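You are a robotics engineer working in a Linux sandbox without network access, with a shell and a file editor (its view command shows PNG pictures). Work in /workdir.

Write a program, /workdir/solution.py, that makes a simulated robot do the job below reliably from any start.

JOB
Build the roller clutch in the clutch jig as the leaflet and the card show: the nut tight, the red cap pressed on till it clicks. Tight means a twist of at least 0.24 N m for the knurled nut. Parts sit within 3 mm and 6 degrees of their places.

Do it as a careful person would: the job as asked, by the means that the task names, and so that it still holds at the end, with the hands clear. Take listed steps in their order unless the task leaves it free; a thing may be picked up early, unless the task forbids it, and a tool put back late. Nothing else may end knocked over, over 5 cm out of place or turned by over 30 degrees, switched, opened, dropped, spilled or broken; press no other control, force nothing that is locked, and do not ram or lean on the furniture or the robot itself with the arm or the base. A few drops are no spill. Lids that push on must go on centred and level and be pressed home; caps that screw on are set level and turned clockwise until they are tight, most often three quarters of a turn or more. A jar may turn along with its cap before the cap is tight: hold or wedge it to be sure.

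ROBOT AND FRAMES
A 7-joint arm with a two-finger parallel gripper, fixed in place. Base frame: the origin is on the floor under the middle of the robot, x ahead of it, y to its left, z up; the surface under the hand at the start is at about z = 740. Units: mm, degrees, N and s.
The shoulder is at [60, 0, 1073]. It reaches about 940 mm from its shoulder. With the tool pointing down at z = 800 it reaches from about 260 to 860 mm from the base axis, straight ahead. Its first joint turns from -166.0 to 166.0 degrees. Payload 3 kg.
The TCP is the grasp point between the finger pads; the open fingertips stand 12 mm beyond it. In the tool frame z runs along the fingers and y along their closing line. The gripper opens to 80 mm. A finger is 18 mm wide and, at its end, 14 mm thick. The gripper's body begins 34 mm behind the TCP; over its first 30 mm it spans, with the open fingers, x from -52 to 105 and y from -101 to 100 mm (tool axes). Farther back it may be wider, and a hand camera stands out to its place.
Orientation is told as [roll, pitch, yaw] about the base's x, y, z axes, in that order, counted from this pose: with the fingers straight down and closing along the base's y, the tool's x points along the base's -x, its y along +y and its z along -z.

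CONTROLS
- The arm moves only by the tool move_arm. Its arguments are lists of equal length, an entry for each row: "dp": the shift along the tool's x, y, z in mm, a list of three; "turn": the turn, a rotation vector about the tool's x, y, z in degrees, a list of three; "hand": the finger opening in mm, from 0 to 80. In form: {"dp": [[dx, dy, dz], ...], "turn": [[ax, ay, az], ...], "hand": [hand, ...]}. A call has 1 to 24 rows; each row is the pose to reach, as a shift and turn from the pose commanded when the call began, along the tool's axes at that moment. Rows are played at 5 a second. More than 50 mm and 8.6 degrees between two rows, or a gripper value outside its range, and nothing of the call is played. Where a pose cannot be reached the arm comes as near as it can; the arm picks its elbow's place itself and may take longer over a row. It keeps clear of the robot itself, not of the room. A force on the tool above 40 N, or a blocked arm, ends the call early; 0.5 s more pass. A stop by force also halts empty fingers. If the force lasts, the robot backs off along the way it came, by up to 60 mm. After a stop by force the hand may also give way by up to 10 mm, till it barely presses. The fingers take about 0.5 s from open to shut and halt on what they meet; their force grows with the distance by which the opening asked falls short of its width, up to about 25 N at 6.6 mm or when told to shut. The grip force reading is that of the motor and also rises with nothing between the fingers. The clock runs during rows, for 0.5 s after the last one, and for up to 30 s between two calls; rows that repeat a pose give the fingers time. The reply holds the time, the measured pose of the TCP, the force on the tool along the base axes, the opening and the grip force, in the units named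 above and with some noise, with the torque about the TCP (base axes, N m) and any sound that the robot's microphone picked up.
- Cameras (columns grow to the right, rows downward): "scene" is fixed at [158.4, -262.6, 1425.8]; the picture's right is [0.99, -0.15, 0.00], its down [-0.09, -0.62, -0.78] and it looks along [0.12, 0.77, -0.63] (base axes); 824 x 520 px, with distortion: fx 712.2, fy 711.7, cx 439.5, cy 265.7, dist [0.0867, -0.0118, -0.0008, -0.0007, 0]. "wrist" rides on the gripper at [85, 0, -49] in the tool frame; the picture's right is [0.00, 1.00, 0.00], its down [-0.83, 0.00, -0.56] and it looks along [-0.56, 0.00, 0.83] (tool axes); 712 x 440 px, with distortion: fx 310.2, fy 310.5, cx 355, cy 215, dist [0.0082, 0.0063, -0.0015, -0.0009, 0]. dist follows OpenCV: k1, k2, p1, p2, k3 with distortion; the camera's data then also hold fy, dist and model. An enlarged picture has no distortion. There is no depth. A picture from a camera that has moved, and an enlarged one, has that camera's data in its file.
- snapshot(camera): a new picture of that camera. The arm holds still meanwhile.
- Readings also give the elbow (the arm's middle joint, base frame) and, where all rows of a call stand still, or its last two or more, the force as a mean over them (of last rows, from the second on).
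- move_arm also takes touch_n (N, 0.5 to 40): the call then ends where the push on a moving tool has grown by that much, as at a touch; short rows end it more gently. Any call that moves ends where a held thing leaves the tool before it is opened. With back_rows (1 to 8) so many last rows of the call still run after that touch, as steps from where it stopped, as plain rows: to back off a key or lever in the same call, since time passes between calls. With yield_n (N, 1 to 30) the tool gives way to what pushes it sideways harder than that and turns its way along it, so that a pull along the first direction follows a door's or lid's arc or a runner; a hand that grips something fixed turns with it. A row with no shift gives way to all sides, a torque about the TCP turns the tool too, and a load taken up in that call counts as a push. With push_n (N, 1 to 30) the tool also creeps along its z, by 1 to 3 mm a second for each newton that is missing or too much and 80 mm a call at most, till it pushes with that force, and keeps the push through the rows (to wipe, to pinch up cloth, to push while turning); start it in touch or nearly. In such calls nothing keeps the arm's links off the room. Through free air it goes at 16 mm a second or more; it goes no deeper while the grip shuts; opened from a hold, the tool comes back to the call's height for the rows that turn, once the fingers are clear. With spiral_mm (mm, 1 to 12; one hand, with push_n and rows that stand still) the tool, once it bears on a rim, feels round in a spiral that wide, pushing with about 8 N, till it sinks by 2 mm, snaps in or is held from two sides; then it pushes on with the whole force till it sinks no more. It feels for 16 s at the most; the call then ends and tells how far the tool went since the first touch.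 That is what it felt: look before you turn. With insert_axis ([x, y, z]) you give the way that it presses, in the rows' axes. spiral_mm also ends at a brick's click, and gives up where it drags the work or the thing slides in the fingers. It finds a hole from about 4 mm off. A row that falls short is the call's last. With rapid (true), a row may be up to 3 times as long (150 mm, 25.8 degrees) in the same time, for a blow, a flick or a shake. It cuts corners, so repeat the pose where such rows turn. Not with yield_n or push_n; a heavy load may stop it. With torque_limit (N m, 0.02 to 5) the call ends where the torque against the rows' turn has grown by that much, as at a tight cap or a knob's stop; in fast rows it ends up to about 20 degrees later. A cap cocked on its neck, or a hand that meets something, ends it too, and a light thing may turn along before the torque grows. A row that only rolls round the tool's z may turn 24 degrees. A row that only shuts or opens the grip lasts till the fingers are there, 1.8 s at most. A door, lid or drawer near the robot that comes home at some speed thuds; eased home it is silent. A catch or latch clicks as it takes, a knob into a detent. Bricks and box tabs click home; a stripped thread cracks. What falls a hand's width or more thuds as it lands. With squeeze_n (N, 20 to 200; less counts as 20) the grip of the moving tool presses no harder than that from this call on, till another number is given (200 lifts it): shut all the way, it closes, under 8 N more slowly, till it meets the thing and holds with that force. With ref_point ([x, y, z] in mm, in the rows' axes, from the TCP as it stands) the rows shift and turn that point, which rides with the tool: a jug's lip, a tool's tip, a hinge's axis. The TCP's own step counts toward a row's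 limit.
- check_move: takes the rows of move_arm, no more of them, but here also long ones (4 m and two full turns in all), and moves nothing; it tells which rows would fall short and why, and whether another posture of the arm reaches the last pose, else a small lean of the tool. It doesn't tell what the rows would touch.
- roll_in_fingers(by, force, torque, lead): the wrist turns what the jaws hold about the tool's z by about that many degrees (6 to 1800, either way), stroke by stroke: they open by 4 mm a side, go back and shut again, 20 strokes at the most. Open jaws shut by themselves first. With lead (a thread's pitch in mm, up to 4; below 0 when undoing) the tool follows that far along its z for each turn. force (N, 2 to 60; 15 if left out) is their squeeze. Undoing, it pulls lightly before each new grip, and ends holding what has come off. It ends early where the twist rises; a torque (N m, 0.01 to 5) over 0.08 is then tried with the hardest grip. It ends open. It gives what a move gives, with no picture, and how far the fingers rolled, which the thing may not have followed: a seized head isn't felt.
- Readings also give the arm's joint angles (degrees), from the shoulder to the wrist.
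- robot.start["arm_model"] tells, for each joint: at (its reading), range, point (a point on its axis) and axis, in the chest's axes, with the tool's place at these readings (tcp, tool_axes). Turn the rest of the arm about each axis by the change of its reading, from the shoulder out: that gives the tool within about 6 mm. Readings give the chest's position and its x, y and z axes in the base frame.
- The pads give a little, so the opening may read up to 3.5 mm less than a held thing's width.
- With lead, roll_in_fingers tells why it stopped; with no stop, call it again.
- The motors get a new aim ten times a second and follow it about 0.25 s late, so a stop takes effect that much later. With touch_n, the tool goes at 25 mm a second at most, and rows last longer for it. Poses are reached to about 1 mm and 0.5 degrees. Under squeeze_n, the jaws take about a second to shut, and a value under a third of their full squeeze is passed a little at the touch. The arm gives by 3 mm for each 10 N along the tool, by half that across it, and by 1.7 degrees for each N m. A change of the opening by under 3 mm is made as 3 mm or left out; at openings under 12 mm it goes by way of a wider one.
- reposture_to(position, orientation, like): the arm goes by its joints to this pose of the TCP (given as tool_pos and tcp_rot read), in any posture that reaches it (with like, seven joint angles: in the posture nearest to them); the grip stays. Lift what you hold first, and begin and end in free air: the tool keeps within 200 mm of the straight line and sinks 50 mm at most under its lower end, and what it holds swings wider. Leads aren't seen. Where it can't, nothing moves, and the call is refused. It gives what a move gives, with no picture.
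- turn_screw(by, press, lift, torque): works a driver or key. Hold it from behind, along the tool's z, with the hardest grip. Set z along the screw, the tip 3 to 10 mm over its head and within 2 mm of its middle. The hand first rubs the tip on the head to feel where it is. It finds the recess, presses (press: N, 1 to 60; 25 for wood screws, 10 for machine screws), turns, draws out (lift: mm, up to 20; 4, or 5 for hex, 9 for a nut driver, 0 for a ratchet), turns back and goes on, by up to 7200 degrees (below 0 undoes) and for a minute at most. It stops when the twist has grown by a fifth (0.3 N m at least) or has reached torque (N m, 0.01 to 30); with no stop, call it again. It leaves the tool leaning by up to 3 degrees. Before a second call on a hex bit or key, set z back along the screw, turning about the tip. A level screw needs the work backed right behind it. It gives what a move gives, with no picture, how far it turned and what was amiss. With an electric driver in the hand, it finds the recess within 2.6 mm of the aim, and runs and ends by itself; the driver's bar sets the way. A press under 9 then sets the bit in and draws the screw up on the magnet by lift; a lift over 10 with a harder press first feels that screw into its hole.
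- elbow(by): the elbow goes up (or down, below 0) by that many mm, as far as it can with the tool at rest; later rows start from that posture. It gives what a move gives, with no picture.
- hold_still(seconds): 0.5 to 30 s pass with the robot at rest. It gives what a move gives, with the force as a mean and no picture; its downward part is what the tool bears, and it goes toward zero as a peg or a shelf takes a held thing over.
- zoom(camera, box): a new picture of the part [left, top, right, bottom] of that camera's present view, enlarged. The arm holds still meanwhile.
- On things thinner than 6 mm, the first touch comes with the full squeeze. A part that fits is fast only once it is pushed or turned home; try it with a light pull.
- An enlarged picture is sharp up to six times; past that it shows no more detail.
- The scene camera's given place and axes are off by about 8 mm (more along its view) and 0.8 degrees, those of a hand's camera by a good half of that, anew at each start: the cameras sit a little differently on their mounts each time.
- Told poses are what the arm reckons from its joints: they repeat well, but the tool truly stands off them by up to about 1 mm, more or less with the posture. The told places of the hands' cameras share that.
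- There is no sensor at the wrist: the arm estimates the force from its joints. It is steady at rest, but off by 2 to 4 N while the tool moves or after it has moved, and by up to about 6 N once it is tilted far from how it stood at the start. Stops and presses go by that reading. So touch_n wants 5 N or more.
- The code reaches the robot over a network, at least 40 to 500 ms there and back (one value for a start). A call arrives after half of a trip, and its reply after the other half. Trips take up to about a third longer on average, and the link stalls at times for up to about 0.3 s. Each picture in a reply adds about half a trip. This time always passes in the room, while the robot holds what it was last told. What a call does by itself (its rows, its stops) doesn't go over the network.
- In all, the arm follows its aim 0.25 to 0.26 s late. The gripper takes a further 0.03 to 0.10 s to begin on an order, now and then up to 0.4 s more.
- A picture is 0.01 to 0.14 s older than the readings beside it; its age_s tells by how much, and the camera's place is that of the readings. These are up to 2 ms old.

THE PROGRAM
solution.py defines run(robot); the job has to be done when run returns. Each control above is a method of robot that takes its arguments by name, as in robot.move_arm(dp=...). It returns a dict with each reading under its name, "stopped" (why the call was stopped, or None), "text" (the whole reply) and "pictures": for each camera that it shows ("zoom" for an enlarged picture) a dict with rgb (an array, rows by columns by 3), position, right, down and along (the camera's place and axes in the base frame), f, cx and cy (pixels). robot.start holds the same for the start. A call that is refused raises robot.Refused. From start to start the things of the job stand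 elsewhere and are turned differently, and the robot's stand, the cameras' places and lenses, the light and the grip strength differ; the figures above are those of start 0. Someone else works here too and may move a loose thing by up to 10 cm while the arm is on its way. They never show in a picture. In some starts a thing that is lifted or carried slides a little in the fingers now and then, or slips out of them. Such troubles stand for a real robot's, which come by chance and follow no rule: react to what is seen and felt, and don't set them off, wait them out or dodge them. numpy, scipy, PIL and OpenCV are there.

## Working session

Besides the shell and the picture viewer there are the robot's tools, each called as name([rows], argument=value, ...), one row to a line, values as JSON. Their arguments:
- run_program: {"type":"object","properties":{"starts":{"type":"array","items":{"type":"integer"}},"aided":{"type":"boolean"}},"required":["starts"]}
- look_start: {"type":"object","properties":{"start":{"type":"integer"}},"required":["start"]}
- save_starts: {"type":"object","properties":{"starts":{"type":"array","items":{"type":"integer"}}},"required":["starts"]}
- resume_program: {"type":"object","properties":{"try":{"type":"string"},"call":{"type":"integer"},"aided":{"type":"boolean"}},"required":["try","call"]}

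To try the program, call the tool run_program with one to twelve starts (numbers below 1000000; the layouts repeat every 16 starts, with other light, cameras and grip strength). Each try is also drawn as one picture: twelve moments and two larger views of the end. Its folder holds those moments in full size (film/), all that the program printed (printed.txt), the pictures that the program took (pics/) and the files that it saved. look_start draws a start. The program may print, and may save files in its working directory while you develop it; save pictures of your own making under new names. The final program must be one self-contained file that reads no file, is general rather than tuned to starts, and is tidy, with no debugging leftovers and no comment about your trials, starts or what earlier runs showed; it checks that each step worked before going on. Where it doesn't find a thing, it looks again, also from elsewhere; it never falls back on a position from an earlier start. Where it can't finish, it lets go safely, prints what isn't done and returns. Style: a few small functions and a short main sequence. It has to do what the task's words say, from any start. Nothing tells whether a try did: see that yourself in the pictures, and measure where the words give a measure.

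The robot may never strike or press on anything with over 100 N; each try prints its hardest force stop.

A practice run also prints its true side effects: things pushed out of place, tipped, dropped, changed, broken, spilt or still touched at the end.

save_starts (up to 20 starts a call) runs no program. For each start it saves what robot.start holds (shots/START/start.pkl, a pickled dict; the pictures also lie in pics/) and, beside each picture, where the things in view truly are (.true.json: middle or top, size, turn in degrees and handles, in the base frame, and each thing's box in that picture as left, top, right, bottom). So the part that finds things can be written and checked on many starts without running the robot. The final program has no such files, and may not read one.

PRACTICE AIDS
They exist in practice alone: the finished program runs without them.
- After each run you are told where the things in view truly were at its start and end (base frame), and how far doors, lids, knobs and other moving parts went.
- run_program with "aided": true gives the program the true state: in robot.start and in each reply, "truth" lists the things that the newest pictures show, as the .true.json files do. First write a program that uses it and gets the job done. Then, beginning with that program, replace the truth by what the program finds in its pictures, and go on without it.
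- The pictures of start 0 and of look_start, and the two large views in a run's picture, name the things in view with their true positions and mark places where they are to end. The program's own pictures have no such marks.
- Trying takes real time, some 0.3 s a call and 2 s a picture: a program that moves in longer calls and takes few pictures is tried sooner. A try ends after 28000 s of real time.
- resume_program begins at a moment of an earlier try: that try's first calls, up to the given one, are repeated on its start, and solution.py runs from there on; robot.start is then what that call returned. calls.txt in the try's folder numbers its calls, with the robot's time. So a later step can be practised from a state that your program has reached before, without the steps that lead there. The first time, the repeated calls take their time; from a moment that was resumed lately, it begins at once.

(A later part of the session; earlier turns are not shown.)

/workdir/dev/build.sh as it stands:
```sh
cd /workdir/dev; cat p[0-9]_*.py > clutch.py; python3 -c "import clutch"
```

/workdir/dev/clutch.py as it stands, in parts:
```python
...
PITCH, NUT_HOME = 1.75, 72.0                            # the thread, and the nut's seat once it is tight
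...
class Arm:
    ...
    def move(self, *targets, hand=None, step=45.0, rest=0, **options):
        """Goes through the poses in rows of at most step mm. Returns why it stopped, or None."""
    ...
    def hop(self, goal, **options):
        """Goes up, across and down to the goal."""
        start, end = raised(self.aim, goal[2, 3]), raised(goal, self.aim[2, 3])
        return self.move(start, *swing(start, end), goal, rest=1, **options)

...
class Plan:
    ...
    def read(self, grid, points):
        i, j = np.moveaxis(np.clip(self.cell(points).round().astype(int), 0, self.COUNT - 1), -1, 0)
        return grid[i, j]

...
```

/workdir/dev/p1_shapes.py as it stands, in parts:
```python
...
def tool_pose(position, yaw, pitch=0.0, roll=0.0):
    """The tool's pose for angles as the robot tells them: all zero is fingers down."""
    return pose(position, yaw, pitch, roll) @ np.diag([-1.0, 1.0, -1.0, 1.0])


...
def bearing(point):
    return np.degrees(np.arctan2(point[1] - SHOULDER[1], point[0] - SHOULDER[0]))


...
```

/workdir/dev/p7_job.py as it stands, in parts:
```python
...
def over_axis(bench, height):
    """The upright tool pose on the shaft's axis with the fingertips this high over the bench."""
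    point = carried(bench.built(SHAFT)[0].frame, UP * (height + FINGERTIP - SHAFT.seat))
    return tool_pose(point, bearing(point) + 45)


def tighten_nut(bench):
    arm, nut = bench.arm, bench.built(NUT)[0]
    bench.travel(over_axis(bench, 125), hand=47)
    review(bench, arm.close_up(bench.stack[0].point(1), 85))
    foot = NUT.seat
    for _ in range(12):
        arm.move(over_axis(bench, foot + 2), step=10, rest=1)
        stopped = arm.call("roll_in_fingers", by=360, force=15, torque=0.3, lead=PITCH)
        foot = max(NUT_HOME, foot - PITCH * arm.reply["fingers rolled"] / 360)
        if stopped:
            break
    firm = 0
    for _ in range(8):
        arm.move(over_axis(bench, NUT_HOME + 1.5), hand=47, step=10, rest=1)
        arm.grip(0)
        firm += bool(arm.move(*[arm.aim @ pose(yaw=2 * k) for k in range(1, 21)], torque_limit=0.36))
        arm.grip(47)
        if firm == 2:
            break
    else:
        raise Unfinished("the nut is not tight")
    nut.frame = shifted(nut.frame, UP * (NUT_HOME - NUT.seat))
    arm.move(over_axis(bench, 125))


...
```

```bash
cd /workdir/runs/019_start0; grep -v "^  #\|   measure" log.txt | cut -c1-200 | head -150
```

```text
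JIG clutch jig [266.66 513.76 740.03] ypr [-45.06  -0.     0.  ] s0.00 [  2.42  -1.25 -12.1    0.34  -0.29   0.33]
IDENT [332.66 441.76 740.03] 22.4 bronze bush [333.29 443.14 740.03] ypr [ 0. -0.  0.] s0.83 | T [333.0, 444.0, 744.0] y-131.0 t0 z[740.0, 749.0]
IDENT [220.66 425.76 740.03] 17.1 knurled nut [219.19 425.99 740.03] ypr [-0. -0.  0.] s0.71 | T [219.0, 427.0, 745.0] y121.0 t0 z[740.0, 751.0]
IDENT [394.66 541.76 740.03] 12.5 thread cap [391.11 538.67 740.03] ypr [-0. -0.  0.] s0.78 | T [391.0, 539.0, 747.0] y-135.0 t0 z[740.0, 753.0]
IDENT [302.66 653.76 740.03] 21.7 clutch shaft [298.8  643.11 740.03] ypr [18.35 -0.    0.  ] s0.63 | T [298.0, 643.0, 780.0] y-70.0 t0 z[740.0, 821.0]
IDENT [366.66 397.76 740.03] 6.1 steel roller [360.6  396.69 740.03] ypr [-0. -0.  0.] s0.58 | T [360.0, 397.0, 750.0] y-53.0 t0 z[740.0, 760.0]
IDENT [214.66 367.76 740.03] 5.0 steel roller [212.1  369.14 740.03] ypr [ 0. -0.  0.] s0.67 | T [212.0, 370.0, 750.0] y84.0 t0 z[740.0, 760.0]
IDENT [380.66 629.76 740.03] 9.1 rubber spring [373.46 620.73 740.03] ypr [-0. -0.  0.] s0.81 | T [373.0, 621.0, 750.0] y81.0 t0 z[740.0, 760.0]
IDENT [ 76.66 587.76 740.03] 44.6 clutch drum [ 83.35 575.19 740.03] ypr [ 0. -0. -0.] s0.79 | T [83.0, 576.0, 755.0] y132.0 t0 z[740.0, 770.0]
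IDENT [420.66 371.76 740.03] 5.9 steel roller [412.21 372.36 740.03] ypr [-0. -0.  0.] s0.65 | T [412.0, 373.0, 750.0] y-90.0 t0 z[740.0, 760.0]
IDENT [474.66 433.76 740.03] 32.7 clutch cover [473.96 434.37 740.03] ypr [-0. -0.  0.] s0.75 | T [474.0, 435.0, 746.0] y82.0 t0 z[740.0, 753.0]
IDENT [ 46.66 445.76 740.03] 8.7 rubber spring [ 51.04 444.18 740.03] ypr [-0.  0.  0.] s0.78 | T [51.0, 445.0, 750.0] y-104.0 t0 z[740.0, 760.0]
IDENT [100.66 705.76 740.03] 46.6 None
IDENT [338.66 257.76 740.03] 8.8 rubber spring [336.22 260.66 740.03] ypr [-0. -0. -0.] s0.72 | T [336.0, 261.0, 750.0] y-22.0 t0 z[740.0, 760.0]
IDENT [402.66 237.76 740.03] 9.2 rubber spring [397.7  241.88 740.03] ypr [ 0. -0. -0.] s0.77 | T [397.0, 243.0, 750.0] y-163.0 t0 z[740.0, 760.0]
IDENT [404.66 185.76 740.03] 5.3 steel roller [397.15 193.84 740.03] ypr [ 0. -0. -0.] s0.74 | T [397.0, 195.0, 750.0] y-89.0 t0 z[740.0, 760.0]
IDENT [-199.34  715.76  740.03] 7.5 None
IDENT [ 68.66 735.76 740.03] 23.1 cam star [ 72.58 732.   740.03] ypr [ 6.8 -0.  -0. ] s0.81 | T [72.0, 732.0, 750.0] y7.0 t0 z[740.0, 759.0]
SURVEY ['bush', 'nut', 'cap', 'shaft', 'roller', 'roller', 'spring', 'drum', 'roller', 'cover', 'spring', 'spring', 'spring', 'roller', 'star'] missing []
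EASIEST [298.8  643.11 790.03] twist -51 lean 0 room [47.56 45.25 78.85] strain 1.0 cost 0.0
SIGHT True clutch shaft [298.87 643.43 740.03] ypr [19.8 -0.   0. ] s0.63 | T [298.0, 643.0, 780.0] y-70.0 t0 z[740.0, 821.0]
SIGHT True clutch shaft [299.34 643.61 740.03] ypr [17.97 -0.    0.  ] s0.63 | T [298.0, 643.0, 780.0] y-70.0 t0 z[740.0, 821.0]
TAKE clutch shaft [299.13 643.54 739.94] ypr [18.86 -0.   -0.  ] s0.63 held clutch shaft [ 0.08  0.   49.56] ypr [180.   0. 180.] s0.00
EASIEST [266.71 513.82 809.59] twist -23 lean 0 room [ 33.56 141.22 182.65] strain 0.5 cost 0.0
RELEASE (90, np.int64(0))
INHAND clutch shaft [ 0.15 -0.34  0.48] ypr [-0.1   0.5  -0.14] s0.67 | T [298.0, 643.0, 781.0] y-71.0 t0 z[740.0, 821.0]
REVIEW clutch jig [266.38 513.89 739.93] ypr [-45.08  -0.     0.  ] s0.00
INHAND clutch shaft [0.45 0.19 0.03] ypr [-0.03 -0.01  0.03] s0.66 | T [266.0, 513.0, 818.0] y-45.0 t0 z[778.0, 859.0]
LOWER True off [0.27 0.25 0.01]
REVIEW clutch jig [266.62 513.66 740.14] ypr [-45.09  -0.     0.  ] s0.00
INSPECT True clutch shaft [-0.09  0.74  9.79] ypr [89.25 -0.   -0.  ] s0.61 | T [266.0, 514.0, 790.0] y-45.0 t0 z[750.0, 831.0]
EASIEST [333.29 443.14 756.03] twist 32 lean 0 room [ 10.23 128.7  148.7 ] strain 0.6 cost 0.0
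SIGHT True bronze bush [332.98 443.34 740.03] ypr [ 0. -0.  0.] s0.83 | T [333.0, 444.0, 744.0] y-131.0 t0 z[740.0, 749.0]
SIGHT True bronze bush [332.66 443.47 740.03] ypr [ 0. -0. -0.] s0.83 | T [333.0, 444.0, 744.0] y-131.0 t0 z[740.0, 749.0]
TAKE bronze bush [332.75 443.51 739.86] ypr [ 0. -0. -0.] s0.83 held bronze bush [ 0.07 -0.   16.04] ypr [-90.   0. 180.] s0.00
EASIEST [267.13 514.29 807.97] twist -24 lean 0 room [ 10.8  139.71 180.49] strain 0.5 cost 60.0
RELEASE (270, np.int64(12))
INHAND bronze bush [-0.59  0.95 -0.7 ] ypr [0.   0.18 0.01] s0.73 | T [333.0, 444.0, 744.0] y-131.0 t0 z[740.0, 749.0]
REVIEW clutch jig [266.56 513.71 740.3 ] ypr [-45.16   0.     0.  ] s0.00
INHAND bronze bush [-0.09  0.91 -0.85] ypr [0.   0.21 0.09] s0.75 | T [267.0, 514.0, 849.0] y-177.0 t0 z[845.0, 854.0]
LOWER True off [ 0.33 -0.13  0.07]
REVIEW clutch jig [266.69 513.86 740.2 ] ypr [-45.12   0.     0.  ] s0.00
INSPECT True bronze bush [-0.14 -0.29 29.9 ] ypr [-0.8 -0.  -0. ] s0.75 | T [266.0, 514.0, 774.0] y-176.0 t0 z[770.0, 779.0]
EASIEST [ 43.85 575.19 770.03] twist -2 lean 0 room [ 46.35 140.43 172.09] strain 0.0 cost 0.0
SIGHT True clutch drum [ 83.   575.77 740.03] ypr [-0. -0.  0.] s0.79 | T [83.0, 576.0, 755.0] y132.0 t0 z[740.0, 770.0]
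SIGHT False clutch drum [ 83.   575.77 740.03] ypr [-0. -0.  0.] s0.79 | T [147.0, 570.0, 755.0] y130.0 t0 z[740.0, 770.0]
TAKE clutch drum [ 83.   575.77 740.03] ypr [-0. -0.  0.] s0.79 held None
IDENT [152.66 571.76 740.03] 44.0 clutch drum [147.4  569.24 740.03] ypr [-0. -0.  0.] s0.72 | T [147.0, 570.0, 755.0] y130.0 t0 z[740.0, 770.0]
EASIEST [107.9  569.24 770.03] twist 5 lean 0 room [ 50.   122.65 154.59] strain 0.1 cost 0.0
SIGHT True clutch drum [147.07 569.57 740.03] ypr [-0. -0.  0.] s0.72 | T [147.0, 570.0, 755.0] y130.0 t0 z[740.0, 770.0]
SIGHT True clutch drum [147.27 569.4  740.03] ypr [-0. -0.  0.] s0.72 | T [147.0, 570.0, 755.0] y130.0 t0 z[740.0, 770.0]
TAKE clutch drum [147.12 569.39 740.21] ypr [-0. -0.  0.] s0.72 held clutch drum [  0.51 -39.5   29.99] ypr [-90.   0. 180.] s0.00
EASIEST [228.83 525.   812.98] twist 3 lean 0 room [  3.57 158.15 208.83] strain 0.1 cost 0.0
RELEASE (300, np.int64(0))
INHAND clutch drum [-0.52  0.3   0.12] ypr [-0.   -0.05  0.1 ] s0.70 | T [147.0, 570.0, 755.0] y131.0 t0 z[740.0, 770.0]
REVIEW clutch jig [266.38 513.58 740.16] ypr [-45.09   0.     0.  ] s0.00
INHAND clutch drum [-1.25  0.66 -1.11] ypr [0.   0.68 0.19] s0.71 | T [266.0, 515.0, 859.0] y115.0 t1 z[843.0, 875.0]
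LOWER True off [0.27 0.6  0.96]
REVIEW clutch jig [266.19 513.72 740.19] ypr [-45.06  -0.     0.  ] s0.00
INSPECT True clutch drum [-1.14  0.47 32.76] ypr [29.77  0.    0.  ] s0.80 | T [266.0, 515.0, 788.0] y115.0 t0 z[773.0, 803.0]
EASIEST [ 72.58 732.   764.03] twist -82 lean 0 room [50.  -4.  19.2] strain 1.6 cost 0.0
SIGHT True cam star [ 72.75 732.35 740.03] ypr [ 6.67 -0.   -0.  ] s0.81 | T [72.0, 732.0, 750.0] y7.0 t0 z[740.0, 759.0]
SIGHT True cam star [ 72.67 732.12 740.03] ypr [ 6.57 -0.   -0.  ] s0.81 | T [72.0, 732.0, 750.0] y7.0 t0 z[740.0, 759.0]
TAKE cam star [ 72.76 732.25 740.  ] ypr [ 6.71 -0.   -0.  ] s0.81 held cam star [-0.17  0.   23.9 ] ypr [180.   0. 180.] s0.00
EASIEST [265.89 513.74 825.88] twist -22 lean 0 room [ 11.23 142.39 190.33] strain 0.4 cost 65.0
RELEASE (0, np.int64(13))
INHAND cam star [-0.37 -0.03  0.03] ypr [ 0.02 -0.05  0.05] s0.70 | T [72.0, 732.0, 750.0] y7.0 t0 z[740.0, 759.0]
REVIEW clutch jig [266.5  513.69 740.27] ypr [-45.06  -0.     0.  ] s0.00
INHAND cam star [-0.52  0.27  0.1 ] ypr [-0.22 -0.17 -0.11] s0.71 | T [266.0, 513.0, 855.0] y46.0 t0 z[845.0, 864.0]
LOWER True off [0.6  0.38 0.34]
REVIEW clutch jig [266.33 513.67 740.38] ypr [-45.08   0.     0.  ] s0.00
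INSPECT True cam star [-0.28  0.37 38.69] ypr [91.37 -0.   -0.  ] s0.62 | T [266.0, 514.0, 789.0] y46.0 t0 z[779.0, 799.0]
EASIEST [373.46 620.73 765.03] twist -48 lean 0 room [19.93 11.31 34.91] strain 1.0 cost 0.0
SIGHT True rubber spring [373.43 621.26 740.03] ypr [ 0. -0.  0.] s0.81 | T [373.0, 621.0, 750.0] y81.0 t0 z[740.0, 760.0]
SIGHT True rubber spring [373.57 621.5  740.03] ypr [-0. -0.  0.] s0.81 | T [373.0, 621.0, 750.0] y81.0 t0 z[740.0, 760.0]
TAKE rubber spring [373.44 621.44 740.16] ypr [ 0. -0.  0.] s0.81 held rubber spring [ 0.15  0.   25.64] ypr [-165.    0. -180.] s0.00
EASIEST [278.53 540.21 825.7 ] twist -7 lean 0 room [ 10.86 131.53 179.4 ] strain 0.1 cost 60.0
RELEASE (0, np.int64(12))
INHAND rubber spring [-0.18 -0.4   0.39] ypr [ 0.   -0.07 -0.29] s0.76 | T [373.0, 621.0, 750.0] y81.0 t0 z[740.0, 760.0]
REVIEW clutch jig [266.44 513.8  740.11] ypr [-45.05  -0.     0.  ] s0.00
INHAND rubber spring [ 0.98  0.75 -1.04] ypr [ 0.   -0.13 -0.05] s0.76 | T [278.0, 540.0, 827.0] y126.0 t0 z[817.0, 837.0]
LOWER True off [-0.23 -0.25  0.27]
REVIEW clutch jig [266.39 513.69 740.23] ypr [-45.04  -0.     0.  ] s0.00
INSPECT True rubber spring [-10.35  27.33  37.56] ypr [91.37 -0.   -0.  ] s0.71 | T [278.0, 540.0, 788.0] y126.0 t0 z[778.0, 798.0]
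EASIEST [ 51.04 444.18 765.03] twist -1 lean 0 room [ 50.   254.97 278.57] strain 0.0 cost 0.0
SIGHT True rubber spring [ 50.58 444.97 740.03] ypr [-0.  0.  0.] s0.78 | T [51.0, 445.0, 750.0] y-104.0 t0 z[740.0, 760.0]
SIGHT True rubber spring [ 50.48 444.78 740.03] ypr [ 0. -0.  0.] s0.78 | T [51.0, 445.0, 750.0] y-104.0 t0 z[740.0, 760.0]
TAKE rubber spring [ 50.53 445.09 739.75] ypr [-0. -0.  0.] s0.78 held rubber spring [-0.28 -0.   25.05] ypr [-90.   0. 180.] s0.00
EASIEST [240.89 525.86 825.96] twist 65 lean 0 room [ 11.27 132.44 180.41] strain 1.3 cost 65.0
RELEASE (270, np.int64(13))
INHAND rubber spring [0.22 0.19 0.09] ypr [-0.   -1.08  0.06] s0.77 | T [51.0, 445.0, 750.0] y-104.0 t2 z[740.0, 760.0]
REVIEW clutch jig [266.21 513.52 740.37] ypr [-44.98  -0.     0.  ] s0.00
INHAND rubber spring [-0.35  0.13  0.49] ypr [-0.   -0.85  0.17] s0.68 | T [241.0, 526.0, 827.0] y-58.0 t2 z[817.0, 838.0]
LOWER True off [ 0.1   0.14 -0.4 ]
REVIEW clutch jig [266.07 513.23 740.28] ypr [-44.91  -0.     0.  ] s0.00
INSPECT True rubber spring [-26.5   -9.25  37.77] ypr [91.24  0.    0.  ] s0.79 | T [241.0, 526.0, 788.0] y-58.0 t0 z[778.0, 798.0]
EASIEST [397.7  241.88 765.03] twist -6 lean 0 room [15.  37.2 60.8] strain 0.1 cost 0.0
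SIGHT True rubber spring [397.49 242.67 740.03] ypr [ 0. -0.  0.] s0.77 | T [397.0, 243.0, 750.0] y-163.0 t0 z[740.0, 760.0]
SIGHT True rubber spring [397.46 242.57 740.03] ypr [ 0. -0.  0.] s0.77 | T [397.0, 243.0, 750.0] y-163.0 t0 z[740.0, 760.0]
TAKE rubber spring [397.55 242.65 739.94] ypr [ 0. -0.  0.] s0.77 held rubber spring [-0.4   0.   25.17] ypr [-150.    0.  180.] s0.00
EASIEST [253.76 487.3  826.13] twist -7 lean 0 room [ 11.39 184.1  232.14] strain 0.1 cost 65.0
RELEASE (165, np.int64(13))
INHAND rubber spring [0.42 0.48 0.07] ypr [0.   0.38 0.35] s0.76 | T [398.0, 243.0, 750.0] y-163.0 t1 z[740.0, 760.0]
REVIEW clutch jig [266.43 513.5  740.37] ypr [-44.94  -0.     0.  ] s0.00
INHAND rubber spring [ 0.26  0.09 -0.  ] ypr [0.   0.33 0.32] s0.65 | T [254.0, 488.0, 828.0] y-131.0 t1 z[817.0, 838.0]
LOWER True off [-0.01  0.72 -0.02]
REVIEW clutch jig [266.54 513.61 740.42] ypr [-44.96  -0.     0.  ] s0.00
INSPECT True rubber spring [  8.92 -26.58  37.63] ypr [76.54 -0.    0.  ] s0.76 | T [254.0, 488.0, 788.0] y-131.0 t0 z[778.0, 798.0]
EASIEST [336.22 260.66 765.03] twist 2 lean 0 room [ 39.4   95.27 118.87] strain 0.0 cost 0.0
SIGHT True rubber spring [336.07 261.4  740.03] ypr [ 0. -0.  0.] s0.72 | T [336.0, 261.0, 750.0] y-22.0 t0 z[740.0, 760.0]
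SIGHT True rubber spring [336.08 261.52 740.03] ypr [-0. -0.  0.] s0.72 | T [336.0, 261.0, 750.0] y-22.0 t0 z[740.0, 760.0]
TAKE rubber spring [336.04 261.42 740.1 ] ypr [ 0. -0.  0.] s0.72 held rubber spring [ 0.35 -0.   24.9 ] ypr [-135.    0. -180.] s0.00
EASIEST [293.19 502.15 826.  ] twist -64 lean 0 room [ 11.12 131.59 179.58] strain 1.3 cost 65.0
RELEASE (0, np.int64(13))
INHAND rubber spring [ 0.28  0.26 -0.07] ypr [-0.    0.06 -0.58] s0.76 | T [336.0, 262.0, 750.0] y-22.0 t1 z[740.0, 760.0]
REVIEW clutch jig [266.81 513.51 740.28] ypr [-45.  -0.   0.] s0.00
INHAND rubber spring [ 1.1   0.52 -0.51] ypr [-0.    0.13 -0.5 ] s0.75 | T [293.0, 502.0, 828.0] y-65.0 t1 z[817.0, 838.0]
LOWER True off [ 0.35  0.37 -0.26]
REVIEW clutch jig [266.77 513.54 740.53] ypr [-45.02  -0.     0.  ] s0.00
INSPECT True rubber spring [27.09 10.95 37.44] ypr [ 1.41 -0.    0.  ] s0.78 | T [293.0, 502.0, 788.0] y-65.0 t0 z[778.0, 798.0]
EASIEST [397.15 193.84 765.03] twist -30 lean 0 room [50.   29.73 53.33] strain 0.6 cost 0.0
SIGHT True steel roller [397.29 194.49 740.03] ypr [-0. -0.  0.] s0.74 | T [397.0, 195.0, 750.0] y-89.0 t0 z[740.0, 760.0]
SIGHT True steel roller [397.69 194.42 740.03] ypr [-0. -0.  0.] s0.74 | T [397.0, 195.0, 750.0] y-89.0 t0 z[740.0, 760.0]
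TAKE steel roller [397.01 194.47 740.58] ypr [-0. -0.  0.] s0.74 held steel roller [ 0.15  0.   25.02] ypr [180.   0. 180.] s0.00
EASIEST [290.   531.04 826.23] twist -5 lean 0 room [ 11.24 134.42 186.93] strain 0.1 cost 65.0
RELEASE (15, np.int64(13))
INHAND steel roller [-0.95 -0.06  0.4 ] ypr [0.   0.36 0.19] s0.75 | T [397.0, 195.0, 750.0] y-89.0 t0 z[740.0, 760.0]
REVIEW clutch jig [266.54 513.33 740.47] ypr [-45.01  -0.     0.  ] s0.00
INHAND steel roller [ 0.14 -0.15 -0.51] ypr [ 0.   -0.11 -0.11] s0.78 | T [290.0, 531.0, 826.0] y-26.0 t0 z[816.0, 836.0]
LOWER True off [ 0.33 -0.03 -0.27]
REVIEW clutch jig [266.29 513.56 740.31] ypr [-45.  -0.   0.] s0.00
INSPECT True steel roller [ 4.59 28.84 37.84] ypr [106.9   0.    0. ] s0.60 | T [290.0, 531.0, 788.0] y-26.0 t0 z[778.0, 798.0]
EASIEST [212.1  369.14 765.03] twist 7 lean 0 room [ 32.79 261.2  284.8 ] strain 0.1 cost 0.0
SIGHT True steel roller [211.77 369.65 740.03] ypr [-0. -0.  0.] s0.67 | T [212.0, 370.0, 750.0] y84.0 t0 z[740.0, 760.0]
SIGHT True steel roller [211.83 369.6  740.03] ypr [-0. -0.  0.] s0.67 | T [212.0, 370.0, 750.0] y84.0 t0 z[740.0, 760.0]
TAKE steel roller [211.83 369.69 739.96] ypr [-0. -0.  0.] s0.67 held steel roller [-0.07 -0.   25.44] ypr [-105.    0.  180.] s0.00
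EASIEST [249.46 536.79 825.44] twist 37 lean 0 room [ 10.66 120.42 168.18] strain 0.7 cost 60.0
RELEASE (255, np.int64(12))
INHAND steel roller [-0.19  0.13  0.3 ] ypr [-0.   -0.13  0.33] s0.86 | T [212.0, 370.0, 750.0] y84.0 t0 z[740.0, 760.0]
REVIEW clutch jig [266.2  513.31 740.45] ypr [-44.96  -0.     0.  ] s0.00
INHAND steel roller [-0.9   0.23  0.36] ypr [-0.   -0.16  0.18] s0.77 | T [249.0, 537.0, 827.0] y116.0 t0 z[817.0, 837.0]
LOWER True off [-0.05  0.47  0.23]
REVIEW clutch jig [266.25 513.28 740.24] ypr [-44.93  -0.     0.  ] s0.00
INSPECT True steel roller [-28.48   4.17  37.89] ypr [77.03  0.    0.  ] s0.70 | T [249.0, 537.0, 788.0] y116.0 t0 z[778.0, 798.0]
EASIEST [412.21 372.36 765.03] twist -2 lean 0 room [ 21.81 105.6  129.2 ] strain 0.0 cost 0.0
SIGHT True steel roller [412.23 373.13 740.03] ypr [-0. -0.  0.] s0.65 | T [412.0, 373.0, 750.0] y-90.0 t0 z[740.0, 760.0]
SIGHT True steel roller [412.3  372.83 740.03] ypr [-0. -0.  0.] s0.65 | T [412.0, 373.0, 750.0] y-90.0 t0 z[740.0, 760.0]
TAKE steel roller [412.32 372.85 740.01] ypr [-0. -0.  0.] s0.65 held steel roller [ 0.07 -0.   24.89] ypr [-135.    0. -180.] s0.00
EASIEST [243.64 496.74 825.81] twist -8 lean 0 room [ 10.76 176.73 224.64] strain 0.2 cost 65.0
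RELEASE (150, np.int64(13))
```

```bash
cd /workdir/runs/019_start0; grep "^  #" log.txt | tail -44 | cut -c1-330
```

```text
  #317 zoom {'camera': 'wrist', 'box': [132, 48, 571, 319]} 
  #318 t431.7 move_a {'n': 6, 'd': [-0.0, -0.1, 40.9], 'h': 47.0} -> [266.3, 514.6, 836.2] [0.2, 0.2, 113.3] F [0.8, 1.5, -0.7] Tz 0.06 op 46.9 0.1 j3 12.6  
  #319 t451.6 roll_i {'by': 360, 'force': 15, 'torque': 0.3, 'lead': 1.75} -> [266.4, 514.0, 834.9] [0.0, 0.1, -66.7] F [0.5, -1.0, -0.1] Tz -0.12 op 48.3 0.1 j3 -28.8  {'mean force': [0.35, -0.62, -0.19], 'fingers rolled': 360.0, 'strokes': 3}
  #320 t456.4 move_a {'n': 20, 'd': [0.1, -0.1, 0.5], 'h': 47.0} -> [265.9, 514.5, 834.4] [-0.1, 0.3, 89.8] F [0.0, 0.7, -0.7] Tz -0.02 op 48.3 0.1 j3 -1.8  
  #321 t458.0 move_a {'n': 4, 'd': [-0.0, 0.0, 0.1], 'h': 47.0} -> [265.9, 514.3, 834.4] [-0.1, 0.3, 113.2] F [0.6, 0.9, -0.4] Tz -0.14 op 48.3 0.1 j3 1.2  
  #322 t477.7 roll_i {'by': 360, 'force': 15, 'torque': 0.3, 'lead': 1.75} -> [266.5, 514.0, 832.8] [0.0, 0.1, -66.8] F [-0.6, 0.9, -1.2] Tz 0.0 op 48.3 0.1 j3 -28.6  {'mean force': [-0.25, 0.81, -1.1], 'fingers rolled': 360.0, 'strokes': 3}
  #323 t482.6 move_a {'n': 20, 'd': [0.2, -0.2, 0.2], 'h': 47.0} -> [265.3, 514.3, 832.3] [0.0, 0.2, 89.8] F [-0.1, 0.2, 0.4] Tz -0.07 op 48.3 0.0 j3 -1.5  
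  #324 t484.2 move_a {'n': 4, 'd': [-0.0, 0.0, 0.0], 'h': 47.0} -> [265.6, 514.5, 832.5] [-0.1, 0.2, 113.3] F [1.1, 1.3, -1.6] Tz -0.12 op 48.3 0.1 j3 1.8  
  #325 t503.8 roll_i {'by': 360, 'force': 15, 'torque': 0.3, 'lead': 1.75} -> [266.7, 513.6, 831.0] [0.0, 0.3, -67.0] F [-0.5, 1.3, -1.2] Tz -0.02 op 48.3 0.1 j3 -28.4  {'mean force': [-0.28, 1.09, -0.95], 'fingers rolled': 360.0, 'strokes': 3}
  #326 t505.9 move_a {'n': 20, 'd': [0.6, -0.2, 0.2], 'h': 47.0} -> [266.8, 513.6, 831.2] [-0.1, 0.1, -96.9] F [-0.8, 2.7, -1.0] Tz -0.05 op 48.3 0.1 j3 -82.4  {'out of reach, approached as far as the arm can': 'row 5 (row 5: joint 7 at its end (1 is at the shoulder); short by 1.0 mm and 9.0 degrees)'}
  #327 t506.8 move_a {'n': 4, 'd': [-0.1, -0.0, 0.0], 'h': 47.0} -> [267.1, 513.2, 831.1] [-0.1, 0.1, -96.9] F [-1.1, 2.6, -1.0] Tz -0.03 op 48.3 0.0 j3 -82.4  {'out of reach, approached as far as the arm can': 'row 1 (row 1: joint 7 at its end (1 is at the shoulder); short by 0.0 mm and 8.0 degrees)'}
  #328 t525.0 roll_i {'by': 360, 'force': 15, 'torque': 0.3, 'lead': 1.75} -> [266.6, 513.3, 831.1] [0.1, 0.1, -96.9] F [-0.3, 2.1, -0.6] Tz -0.1 op 31.3 19.9 j3 -82.4 the arm has no room for the strokes {'fingers rolled': 0.0, 'strokes': 3}
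  #329 t526.0 move_a {'n': 20, 'd': [0.7, -0.5, 5.6], 'h': 47.0} -> [266.6, 513.3, 831.0] [0.1, 0.1, -96.9] F [-0.4, 1.9, -0.4] Tz -0.09 op 47.1 0.1 j3 -82.4  {'out of reach, approached as far as the arm can': 'row 1 (row 1: joint 7 at its end (1 is at the shoulder); short by 0.0 mm and 8.0 degrees)'}
  #330 t527.4 move_a {'n': 2, 'd': [0.0, 0.0, 0.0], 'h': 0.0} -> [266.6, 513.3, 831.1] [0.1, 0.1, -96.9] F [-0.4, 2.0, -0.6] Tz -0.09 op 31.1 25.0 j3 -82.4  {'mean force': [-0.44, 2.02, -0.6]}
  #331 t528.6 move_a {'n': 20, 'd': [0.0, 0.0, 0.0], 'h': 0.0, 'torque_limit': 0.36} -> [266.6, 513.3, 831.1] [0.1, 0.1, -96.9] F [-0.5, 2.1, -0.6] Tz -0.08 op 31.1 24.7 j3 -82.4  {'out of reach, approached as far as the arm can': 'row 2 (row 2: joint 7 at its end (1 is at the shoulder); short by 0.0 mm and 4.0 degrees)'}
  #332 t530.0 move_a {'n': 2, 'd': [0.0, 0.0, 0.0], 'h': 47.0} -> [266.6, 513.3, 831.1] [0.1, 0.1, -96.9] F [-0.4, 2.0, -0.7] Tz -0.09 op 47.1 0.0 j3 -82.4  {'mean force': [-0.46, 1.99, -0.63]}
  #333 t531.1 move_a {'n': 20, 'd': [0.7, -0.5, 5.6], 'h': 47.0} -> [266.6, 513.3, 831.1] [0.1, 0.1, -96.9] F [-0.4, 1.9, -0.6] Tz -0.1 op 47.1 0.1 j3 -82.4  {'out of reach, approached as far as the arm can': 'row 1 (row 1: joint 7 at its end (1 is at the shoulder); short by 0.0 mm and 8.0 degrees)'}
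  #334 t532.5 move_a {'n': 2, 'd': [0.0, 0.0, 0.0], 'h': 0.0} -> [266.6, 513.3, 831.1] [0.1, 0.1, -96.9] F [-0.5, 2.0, -0.6] Tz -0.1 op 31.1 24.7 j3 -82.4  {'mean force': [-0.46, 1.99, -0.61]}
  #335 t533.7 move_a {'n': 20, 'd': [0.0, 0.0, 0.0], 'h': 0.0, 'torque_limit': 0.36} -> [266.6, 513.3, 831.1] [0.1, 0.1, -96.9] F [-0.4, 2.0, -0.6] Tz -0.08 op 31.1 25.0 j3 -82.4  {'out of reach, approached as far as the arm can': 'row 2 (row 2: joint 7 at its end (1 is at the shoulder); short by 0.0 mm and 4.0 degrees)'}
  #336 t535.1 move_a {'n': 2, 'd': [0.0, 0.0, 0.0], 'h': 47.0} -> [266.6, 513.3, 831.1] [0.1, 0.1, -96.9] F [-0.4, 2.1, -0.5] Tz -0.07 op 47.1 0.1 j3 -82.4  {'mean force': [-0.44, 2.0, -0.61]}
  #337 t536.1 move_a {'n': 20, 'd': [0.7, -0.5, 5.6], 'h': 47.0} -> [266.6, 513.3, 831.1] [0.1, 0.1, -96.9] F [-0.5, 1.9, -0.6] Tz -0.08 op 47.1 0.0 j3 -82.4  {'out of reach, approached as far as the arm can': 'row 1 (row 1: joint 7 at its end (1 is at the shoulder); short by 0.0 mm and 8.0 degrees)'}
  #338 t537.4 move_a {'n': 2, 'd': [0.0, 0.0, 0.0], 'h': 0.0} -> [266.6, 513.3, 831.1] [0.1, 0.1, -96.9] F [-0.4, 2.0, -0.6] Tz -0.08 op 31.1 25.3 j3 -82.4  {'mean force': [-0.45, 2.01, -0.62]}
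  #339 t538.6 move_a {'n': 20, 'd': [0.0, 0.0, 0.0], 'h': 0.0, 'torque_limit': 0.36} -> [266.6, 513.3, 831.1] [0.1, 0.1, -96.9] F [-0.5, 2.0, -0.7] Tz -0.09 op 31.1 24.9 j3 -82.4  {'out of reach, approached as far as the arm can': 'row 2 (row 2: joint 7 at its end (1 is at the shoulder); short by 0.0 mm and 4.0 degrees)'}
  #340 t540.1 move_a {'n': 2, 'd': [0.0, 0.0, 0.0], 'h': 47.0} -> [266.6, 513.3, 831.1] [0.1, 0.1, -96.9] F [-0.4, 1.9, -0.7] Tz -0.09 op 47.1 0.1 j3 -82.4  {'mean force': [-0.42, 2.0, -0.63]}
  #341 t541.1 move_a {'n': 20, 'd': [0.7, -0.5, 5.6], 'h': 47.0} -> [266.6, 513.3, 831.1] [0.1, 0.1, -96.9] F [-0.5, 2.1, -0.6] Tz -0.08 op 47.1 0.1 j3 -82.4  {'out of reach, approached as far as the arm can': 'row 1 (row 1: joint 7 at its end (1 is at the shoulder); short by 0.0 mm and 8.0 degrees)'}
  #342 t542.5 move_a {'n': 2, 'd': [0.0, 0.0, 0.0], 'h': 0.0} -> [266.6, 513.3, 831.1] [0.1, 0.1, -96.9] F [-0.5, 1.9, -0.6] Tz -0.1 op 31.1 24.7 j3 -82.4  {'mean force': [-0.45, 1.99, -0.63]}
  #343 t543.7 move_a {'n': 20, 'd': [0.0, 0.0, 0.0], 'h': 0.0, 'torque_limit': 0.36} -> [266.6, 513.3, 831.1] [0.1, 0.1, -96.9] F [-0.4, 2.0, -0.7] Tz -0.09 op 31.1 25.3 j3 -82.4  {'out of reach, approached as far as the arm can': 'row 2 (row 2: joint 7 at its end (1 is at the shoulder); short by 0.0 mm and 4.0 degrees)'}
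  #344 t545.0 move_a {'n': 2, 'd': [0.0, 0.0, 0.0], 'h': 47.0} -> [266.6, 513.3, 831.1] [0.1, 0.1, -96.9] F [-0.4, 2.0, -0.7] Tz -0.08 op 47.1 0.1 j3 -82.4  {'mean force': [-0.44, 1.98, -0.63]}
  #345 t546.0 move_a {'n': 20, 'd': [0.7, -0.5, 5.6], 'h': 47.0} -> [266.6, 513.3, 831.1] [0.1, 0.1, -96.9] F [-0.5, 2.0, -0.6] Tz -0.09 op 47.1 0.1 j3 -82.4  {'out of reach, approached as far as the arm can': 'row 1 (row 1: joint 7 at its end (1 is at the shoulder); short by 0.0 mm and 8.0 degrees)'}
  #346 t547.4 move_a {'n': 2, 'd': [0.0, 0.0, 0.0], 'h': 0.0} -> [266.6, 513.3, 831.1] [0.1, 0.1, -96.9] F [-0.4, 2.0, -0.6] Tz -0.09 op 31.1 24.4 j3 -82.4  {'mean force': [-0.45, 1.97, -0.64]}
  #347 t548.5 move_a {'n': 20, 'd': [0.0, 0.0, 0.0], 'h': 0.0, 'torque_limit': 0.36} -> [266.6, 513.3, 831.1] [0.1, 0.1, -96.9] F [-0.5, 2.1, -0.7] Tz -0.08 op 31.1 25.2 j3 -82.4  {'out of reach, approached as far as the arm can': 'row 2 (row 2: joint 7 at its end (1 is at the shoulder); short by 0.0 mm and 4.0 degrees)'}
  #348 t549.9 move_a {'n': 2, 'd': [0.0, 0.0, 0.0], 'h': 47.0} -> [266.6, 513.3, 831.1] [0.1, 0.1, -96.9] F [-0.4, 2.1, -0.7] Tz -0.08 op 47.1 0.1 j3 -82.4  {'mean force': [-0.43, 1.96, -0.6]}
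  #349 t550.9 move_a {'n': 20, 'd': [0.7, -0.5, 5.6], 'h': 47.0} -> [266.6, 513.3, 831.1] [0.1, 0.1, -96.9] F [-0.4, 2.1, -0.7] Tz -0.09 op 47.1 0.0 j3 -82.4  {'out of reach, approached as far as the arm can': 'row 1 (row 1: joint 7 at its end (1 is at the shoulder); short by 0.0 mm and 8.0 degrees)'}
  #350 t552.3 move_a {'n': 2, 'd': [0.0, 0.0, 0.0], 'h': 0.0} -> [266.6, 513.3, 831.1] [0.1, 0.1, -96.9] F [-0.6, 2.0, -0.5] Tz -0.1 op 31.1 25.0 j3 -82.4  {'mean force': [-0.43, 1.97, -0.57]}
  #351 t553.5 move_a {'n': 20, 'd': [0.0, 0.0, 0.0], 'h': 0.0, 'torque_limit': 0.36} -> [266.6, 513.3, 831.1] [0.1, 0.1, -96.9] F [-0.5, 2.0, -0.7] Tz -0.08 op 31.1 24.9 j3 -82.4  {'out of reach, approached as far as the arm can': 'row 2 (row 2: joint 7 at its end (1 is at the shoulder); short by 0.0 mm and 4.0 degrees)'}
  #352 t554.9 move_a {'n': 2, 'd': [0.0, 0.0, 0.0], 'h': 47.0} -> [266.6, 513.3, 831.1] [0.1, 0.1, -96.9] F [-0.4, 2.1, -0.7] Tz -0.09 op 47.1 0.1 j3 -82.4  {'mean force': [-0.42, 1.97, -0.57]}
  #353 t555.9 move_a {'n': 20, 'd': [0.7, -0.5, 5.6], 'h': 47.0} -> [266.6, 513.3, 831.1] [0.1, 0.1, -96.9] F [-0.5, 1.9, -0.7] Tz -0.1 op 47.1 0.0 j3 -82.4  {'out of reach, approached as far as the arm can': 'row 1 (row 1: joint 7 at its end (1 is at the shoulder); short by 0.0 mm and 8.0 degrees)'}
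  #354 t557.3 move_a {'n': 2, 'd': [0.0, 0.0, 0.0], 'h': 0.0} -> [266.6, 513.3, 831.1] [0.1, 0.1, -96.9] F [-0.5, 1.9, -0.6] Tz -0.1 op 31.1 25.7 j3 -82.4  {'mean force': [-0.42, 1.99, -0.58]}
  #355 t558.5 move_a {'n': 20, 'd': [0.0, 0.0, 0.0], 'h': 0.0, 'torque_limit': 0.36} -> [266.6, 513.3, 831.1] [0.1, 0.1, -96.9] F [-0.4, 1.9, -0.5] Tz -0.08 op 31.1 24.9 j3 -82.4  {'out of reach, approached as far as the arm can': 'row 2 (row 2: joint 7 at its end (1 is at the shoulder); short by 0.0 mm and 4.0 degrees)'}
  #356 t559.7 move_a {'n': 2, 'd': [0.0, 0.0, 0.0], 'h': 47.0} -> [266.6, 513.3, 831.1] [0.1, 0.1, -96.9] F [-0.4, 2.1, -0.6] Tz -0.09 op 47.1 0.1 j3 -82.4  {'mean force': [-0.4, 2.0, -0.58]}
  #357 t560.7 move_a {'n': 20, 'd': [0.7, -0.5, 5.6], 'h': 47.0} -> [266.6, 513.3, 831.1] [0.1, 0.1, -96.9] F [-0.3, 2.0, -0.6] Tz -0.09 op 47.1 0.1 j3 -82.4  {'out of reach, approached as far as the arm can': 'row 1 (row 1: joint 7 at its end (1 is at the shoulder); short by 0.0 mm and 8.0 degrees)'}
  #358 t562.1 move_a {'n': 2, 'd': [0.0, 0.0, 0.0], 'h': 0.0} -> [266.6, 513.3, 831.1] [0.1, 0.1, -96.9] F [-0.4, 1.9, -0.6] Tz -0.1 op 31.1 25.1 j3 -82.4  {'mean force': [-0.41, 2.0, -0.54]}
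  #359 t563.3 move_a {'n': 20, 'd': [0.0, 0.0, 0.0], 'h': 0.0, 'torque_limit': 0.36} -> [266.6, 513.3, 831.1] [0.1, 0.1, -96.9] F [-0.5, 2.0, -0.6] Tz -0.1 op 31.1 24.2 j3 -82.4  {'out of reach, approached as far as the arm can': 'row 2 (row 2: joint 7 at its end (1 is at the shoulder); short by 0.0 mm and 4.0 degrees)'}
  #360 t564.6 move_a {'n': 2, 'd': [0.0, 0.0, 0.0], 'h': 47.0} -> [266.6, 513.3, 831.1] [0.1, 0.1, -96.9] F [-0.4, 2.0, -0.7] Tz -0.07 op 47.1 0.0 j3 -82.4  {'mean force': [-0.38, 2.0, -0.56]}
```

```bash
cd /workdir/dev; python3 - <<'E'
s=open('p7_job.py').read()
s=s.replace("return tool_pose(point, bearing(point) + 45)","return tool_pose(point, bearing(point) + 90)")
s=s.replace("""        arm.move(over_axis(bench, foot + 2), step=10, rest=1)
""","""        arm.hop(over_axis(bench, foot + 2), hand=47)
""")
s=s.replace("""        arm.move(over_axis(bench, NUT_HOME + 1.5), hand=47, step=10, rest=1)
""","""        arm.hop(over_axis(bench, NUT_HOME + 1.5), hand=47)
""")
open('p7_job.py','w').write(s)
E
sh build.sh
```

```text
(no output)
```

run_program(starts=[1,2,3,4], aided=true)

```text
start 1: the program ran to its end; ended at 171 s after 117 calls; force stops 0; side effects: clutch drum is still touched; picture: runs/020_start1/film.png
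truly, at the start (base frame, mm): clutch shaft middle [236.0, 447.0, 780.0], turned -157.0 degrees; bronze bush middle [397.0, 637.0, 744.0], turned 156.0 degrees; clutch drum middle [-32.0, 764.0, 755.0], turned 92.0 degrees; cam star middle [176.0, 714.0, 750.0], turned -96.0 degrees; rubber spring middle [362.0, 540.0, 750.0], turned 96.0 degrees; steel roller middle [325.0, 350.0, 750.0], turned -110.0 degrees; rubber spring middle [270.0, 341.0, 750.0], turned 122.0 degrees; steel roller middle [545.0, 369.0, 750.0], turned 52.0 degrees; rubber spring middle [259.0, 685.0, 750.0], turned 52.0 degrees; steel roller middle [339.0, 401.0, 750.0], turned 125.0 degrees; rubber spring middle [206.0, 368.0, 750.0], turned -75.0 degrees; steel roller middle [416.0, 432.0, 750.0], turned 169.0 degrees; clutch cover middle [94.0, 597.0, 746.0], turned 177.0 degrees; knurled nut middle [279.0, 738.0, 745.0], turned 6.0 degrees; thread cap middle [333.0, 476.0, 747.0], turned -159.0 degrees
truly, at the end (base frame, mm): clutch shaft middle [267.0, 585.0, 790.0], turned 135.0 degrees; bronze bush middle [267.0, 584.0, 774.0], turned 153.0 degrees; clutch drum middle [267.0, 585.0, 870.0], turned 75.0 degrees; cam star middle [267.0, 586.0, 869.0], turned -136.0 degrees; rubber spring middle [362.0, 540.0, 750.0], turned 96.0 degrees; rubber spring middle [270.0, 341.0, 750.0], turned 122.0 degrees; steel roller middle [545.0, 369.0, 750.0], turned 52.0 degrees; rubber spring middle [259.0, 685.0, 750.0], turned 52.0 degrees; steel roller middle [339.0, 401.0, 750.0], turned 125.0 degrees; rubber spring middle [206.0, 368.0, 750.0], turned -75.0 degrees; steel roller middle [416.0, 432.0, 750.0], turned 169.0 degrees; clutch cover middle [94.0, 597.0, 746.0], turned 177.0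 degrees; knurled nut middle [279.0, 738.0, 745.0], turned 6.0 degrees; thread cap middle [333.0, 476.0, 747.0], turned -159.0 degrees; clutch leaflet middle [477.0, 793.0, 873.0], turned -46.0 degrees; clutch card middle [171.0, 950.0, 829.0], turned -53.0 degrees
UNFINISHED the cam star does not sit in its place
calls 117 t 170.2

start 2: the program ran to its end; ended at 160 s after 119 calls; force stops 0; side effects: clutch drum is still touched; picture: runs/020_start2/film.png
truly, at the start (base frame, mm): clutch shaft middle [644.0, -71.0, 780.0], turned 18.0 degrees; bronze bush middle [579.0, -310.0, 744.0], turned 37.0 degrees; clutch drum middle [519.0, -174.0, 755.0], turned 79.0 degrees; cam star middle [327.0, -238.0, 750.0], turned -141.0 degrees; rubber spring middle [378.0, -115.0, 750.0], turned 49.0 degrees; steel roller middle [363.0, -399.0, 750.0], turned -160.0 degrees; rubber spring middle [396.0, -156.0, 750.0], turned -32.0 degrees; steel roller middle [376.0, -296.0, 750.0], turned 97.0 degrees; rubber spring middle [213.0, -369.0, 750.0], turned 37.0 degrees; steel roller middle [510.0, -389.0, 750.0], turned 15.0 degrees; rubber spring middle [192.0, -344.0, 750.0], turned 19.0 degrees; steel roller middle [251.0, -443.0, 750.0], turned 50.0 degrees; clutch cover middle [399.0, -537.0, 746.0], turned 141.0 degrees; knurled nut middle [160.0, -377.0, 745.0], turned 130.0 degrees; thread cap middle [423.0, -87.0, 747.0], turned -63.0 degrees; clutch card middle [754.0, -274.0, 829.0], turned -167.0 degrees
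truly, at the end (base frame, mm): clutch shaft middle [444.0, -338.0, 790.0], turned -45.0 degrees; bronze bush middle [443.0, -338.0, 774.0], turned 24.0 degrees; clutch drum middle [441.0, -340.0, 865.0], turned 58.0 degrees; cam star middle [441.0, -340.0, 865.0], turned -138.0 degrees; rubber spring middle [378.0, -115.0, 750.0], turned 49.0 degrees; steel roller middle [363.0, -399.0, 750.0], turned -160.0 degrees; rubber spring middle [396.0, -156.0, 750.0], turned -32.0 degrees; steel roller middle [376.0, -296.0, 750.0], turned 97.0 degrees; rubber spring middle [213.0, -369.0, 750.0], turned 37.0 degrees; steel roller middle [510.0, -389.0, 750.0], turned 15.0 degrees; rubber spring middle [192.0, -344.0, 750.0], turned 19.0 degrees; steel roller middle [251.0, -443.0, 750.0], turned 50.0 degrees; clutch cover middle [399.0, -537.0, 746.0], turned 141.0 degrees; knurled nut middle [160.0, -377.0, 745.0], turned 130.0 degrees; thread cap middle [423.0, -87.0, 747.0], turned -63.0 degrees; clutch leaflet middle [618.0, -613.0, 873.0], turned -131.0 degrees
UNFINISHED the cam star does not sit in its place
calls 119 t 159.1

start 3: the program ran to its end; ended at 609 s after 366 calls; force stops 0; side effects: none; picture: runs/020_start3/film.png
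truly, at the start (base frame, mm): clutch shaft middle [372.0, 602.0, 780.0], turned -137.0 degrees; bronze bush middle [314.0, 341.0, 744.0], turned -142.0 degrees; clutch drum middle [121.0, 685.0, 755.0], turned -24.0 degrees; cam star middle [161.0, 531.0, 750.0], turned -45.0 degrees; rubber spring middle [453.0, 416.0, 750.0], turned 24.0 degrees; steel roller middle [505.0, 156.0, 750.0], turned 65.0 degrees; rubber spring middle [373.0, 377.0, 750.0], turned 81.0 degrees; steel roller middle [513.0, 635.0, 750.0], turned -180.0 degrees; rubber spring middle [291.0, 487.0, 750.0], turned 99.0 degrees; steel roller middle [351.0, 452.0, 750.0], turned 33.0 degrees; rubber spring middle [309.0, 446.0, 750.0], turned -149.0 degrees; steel roller middle [624.0, 450.0, 750.0], turned -104.0 degrees; clutch cover middle [546.0, 309.0, 746.0], turned -76.0 degrees; knurled nut middle [675.0, 422.0, 745.0], turned -139.0 degrees; thread cap middle [495.0, 452.0, 747.0], turned 138.0 degrees
truly, at the end (base frame, mm): clutch drum middle [408.0, 515.0, 788.0], turned -55.0 degrees; cam star middle [408.0, 514.0, 789.0], turned -46.0 degrees; clutch cover middle [409.0, 515.0, 805.0], turned -45.0 degrees; knurled nut middle [408.0, 514.0, 817.0], turned -132.0 degrees; thread cap middle [408.0, 514.0, 832.0], turned 80.0 degrees; clutch leaflet middle [698.0, 686.0, 873.0], turned -46.0 degrees; clutch card middle [325.0, 862.0, 829.0], turned -28.0 degrees
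calls 366 t 608.7

start 4: the program ran to its end; ended at 207 s after 123 calls; force stops 0; side effects: clutch drum is still touched; picture: runs/020_start4/film.png
truly, at the start (base frame, mm): clutch shaft middle [697.0, -43.0, 780.0], turned -44.0 degrees; bronze bush middle [526.0, 226.0, 744.0], turned 53.0 degrees; clutch drum middle [523.0, 418.0, 755.0], turned -8.0 degrees; cam star middle [370.0, 395.0, 750.0], turned -150.0 degrees; rubber spring middle [665.0, -164.0, 750.0], turned 109.0 degrees; steel roller middle [656.0, 113.0, 750.0], turned 167.0 degrees; rubber spring middle [458.0, 95.0, 750.0], turned 134.0 degrees; steel roller middle [364.0, -85.0, 750.0], turned 135.0 degrees; rubber spring middle [741.0, 115.0, 750.0], turned 14.0 degrees; steel roller middle [666.0, 279.0, 750.0], turned 46.0 degrees; rubber spring middle [653.0, 39.0, 750.0], turned -67.0 degrees; steel roller middle [532.0, -122.0, 750.0], turned 55.0 degrees; clutch cover middle [453.0, 5.0, 746.0], turned -85.0 degrees; knurled nut middle [473.0, 314.0, 745.0], turned -106.0 degrees; thread cap middle [543.0, 319.0, 747.0], turned -65.0 degrees; clutch leaflet middle [872.0, 110.0, 873.0], turned -88.0 degrees
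truly, at the end (base frame, mm): clutch shaft middle [552.0, 125.0, 790.0], turned -90.0 degrees; bronze bush middle [551.0, 125.0, 774.0], turned 9.0 degrees; clutch drum middle [552.0, 125.0, 869.0], turned -38.0 degrees; cam star middle [553.0, 125.0, 869.0], turned 179.0 degrees; rubber spring middle [665.0, -164.0, 750.0], turned 109.0 degrees; steel roller middle [656.0, 113.0, 750.0], turned 167.0 degrees; rubber spring middle [458.0, 95.0, 750.0], turned 134.0 degrees; steel roller middle [364.0, -85.0, 750.0], turned 135.0 degrees; rubber spring middle [741.0, 115.0, 750.0], turned 14.0 degrees; steel roller middle [666.0, 279.0, 750.0], turned 46.0 degrees; rubber spring middle [653.0, 39.0, 750.0], turned -67.0 degrees; steel roller middle [532.0, -122.0, 750.0], turned 55.0 degrees; clutch cover middle [453.0, 5.0, 746.0], turned -85.0 degrees; knurled nut middle [473.0, 314.0, 745.0], turned -106.0 degrees; thread cap middle [543.0, 319.0, 747.0], turned -65.0 degrees; clutch leaflet middle [872.0, 110.0, 873.0], turned -88.0 degrees
UNFINISHED the cam star does not sit in its place
calls 123 t 205.3
```

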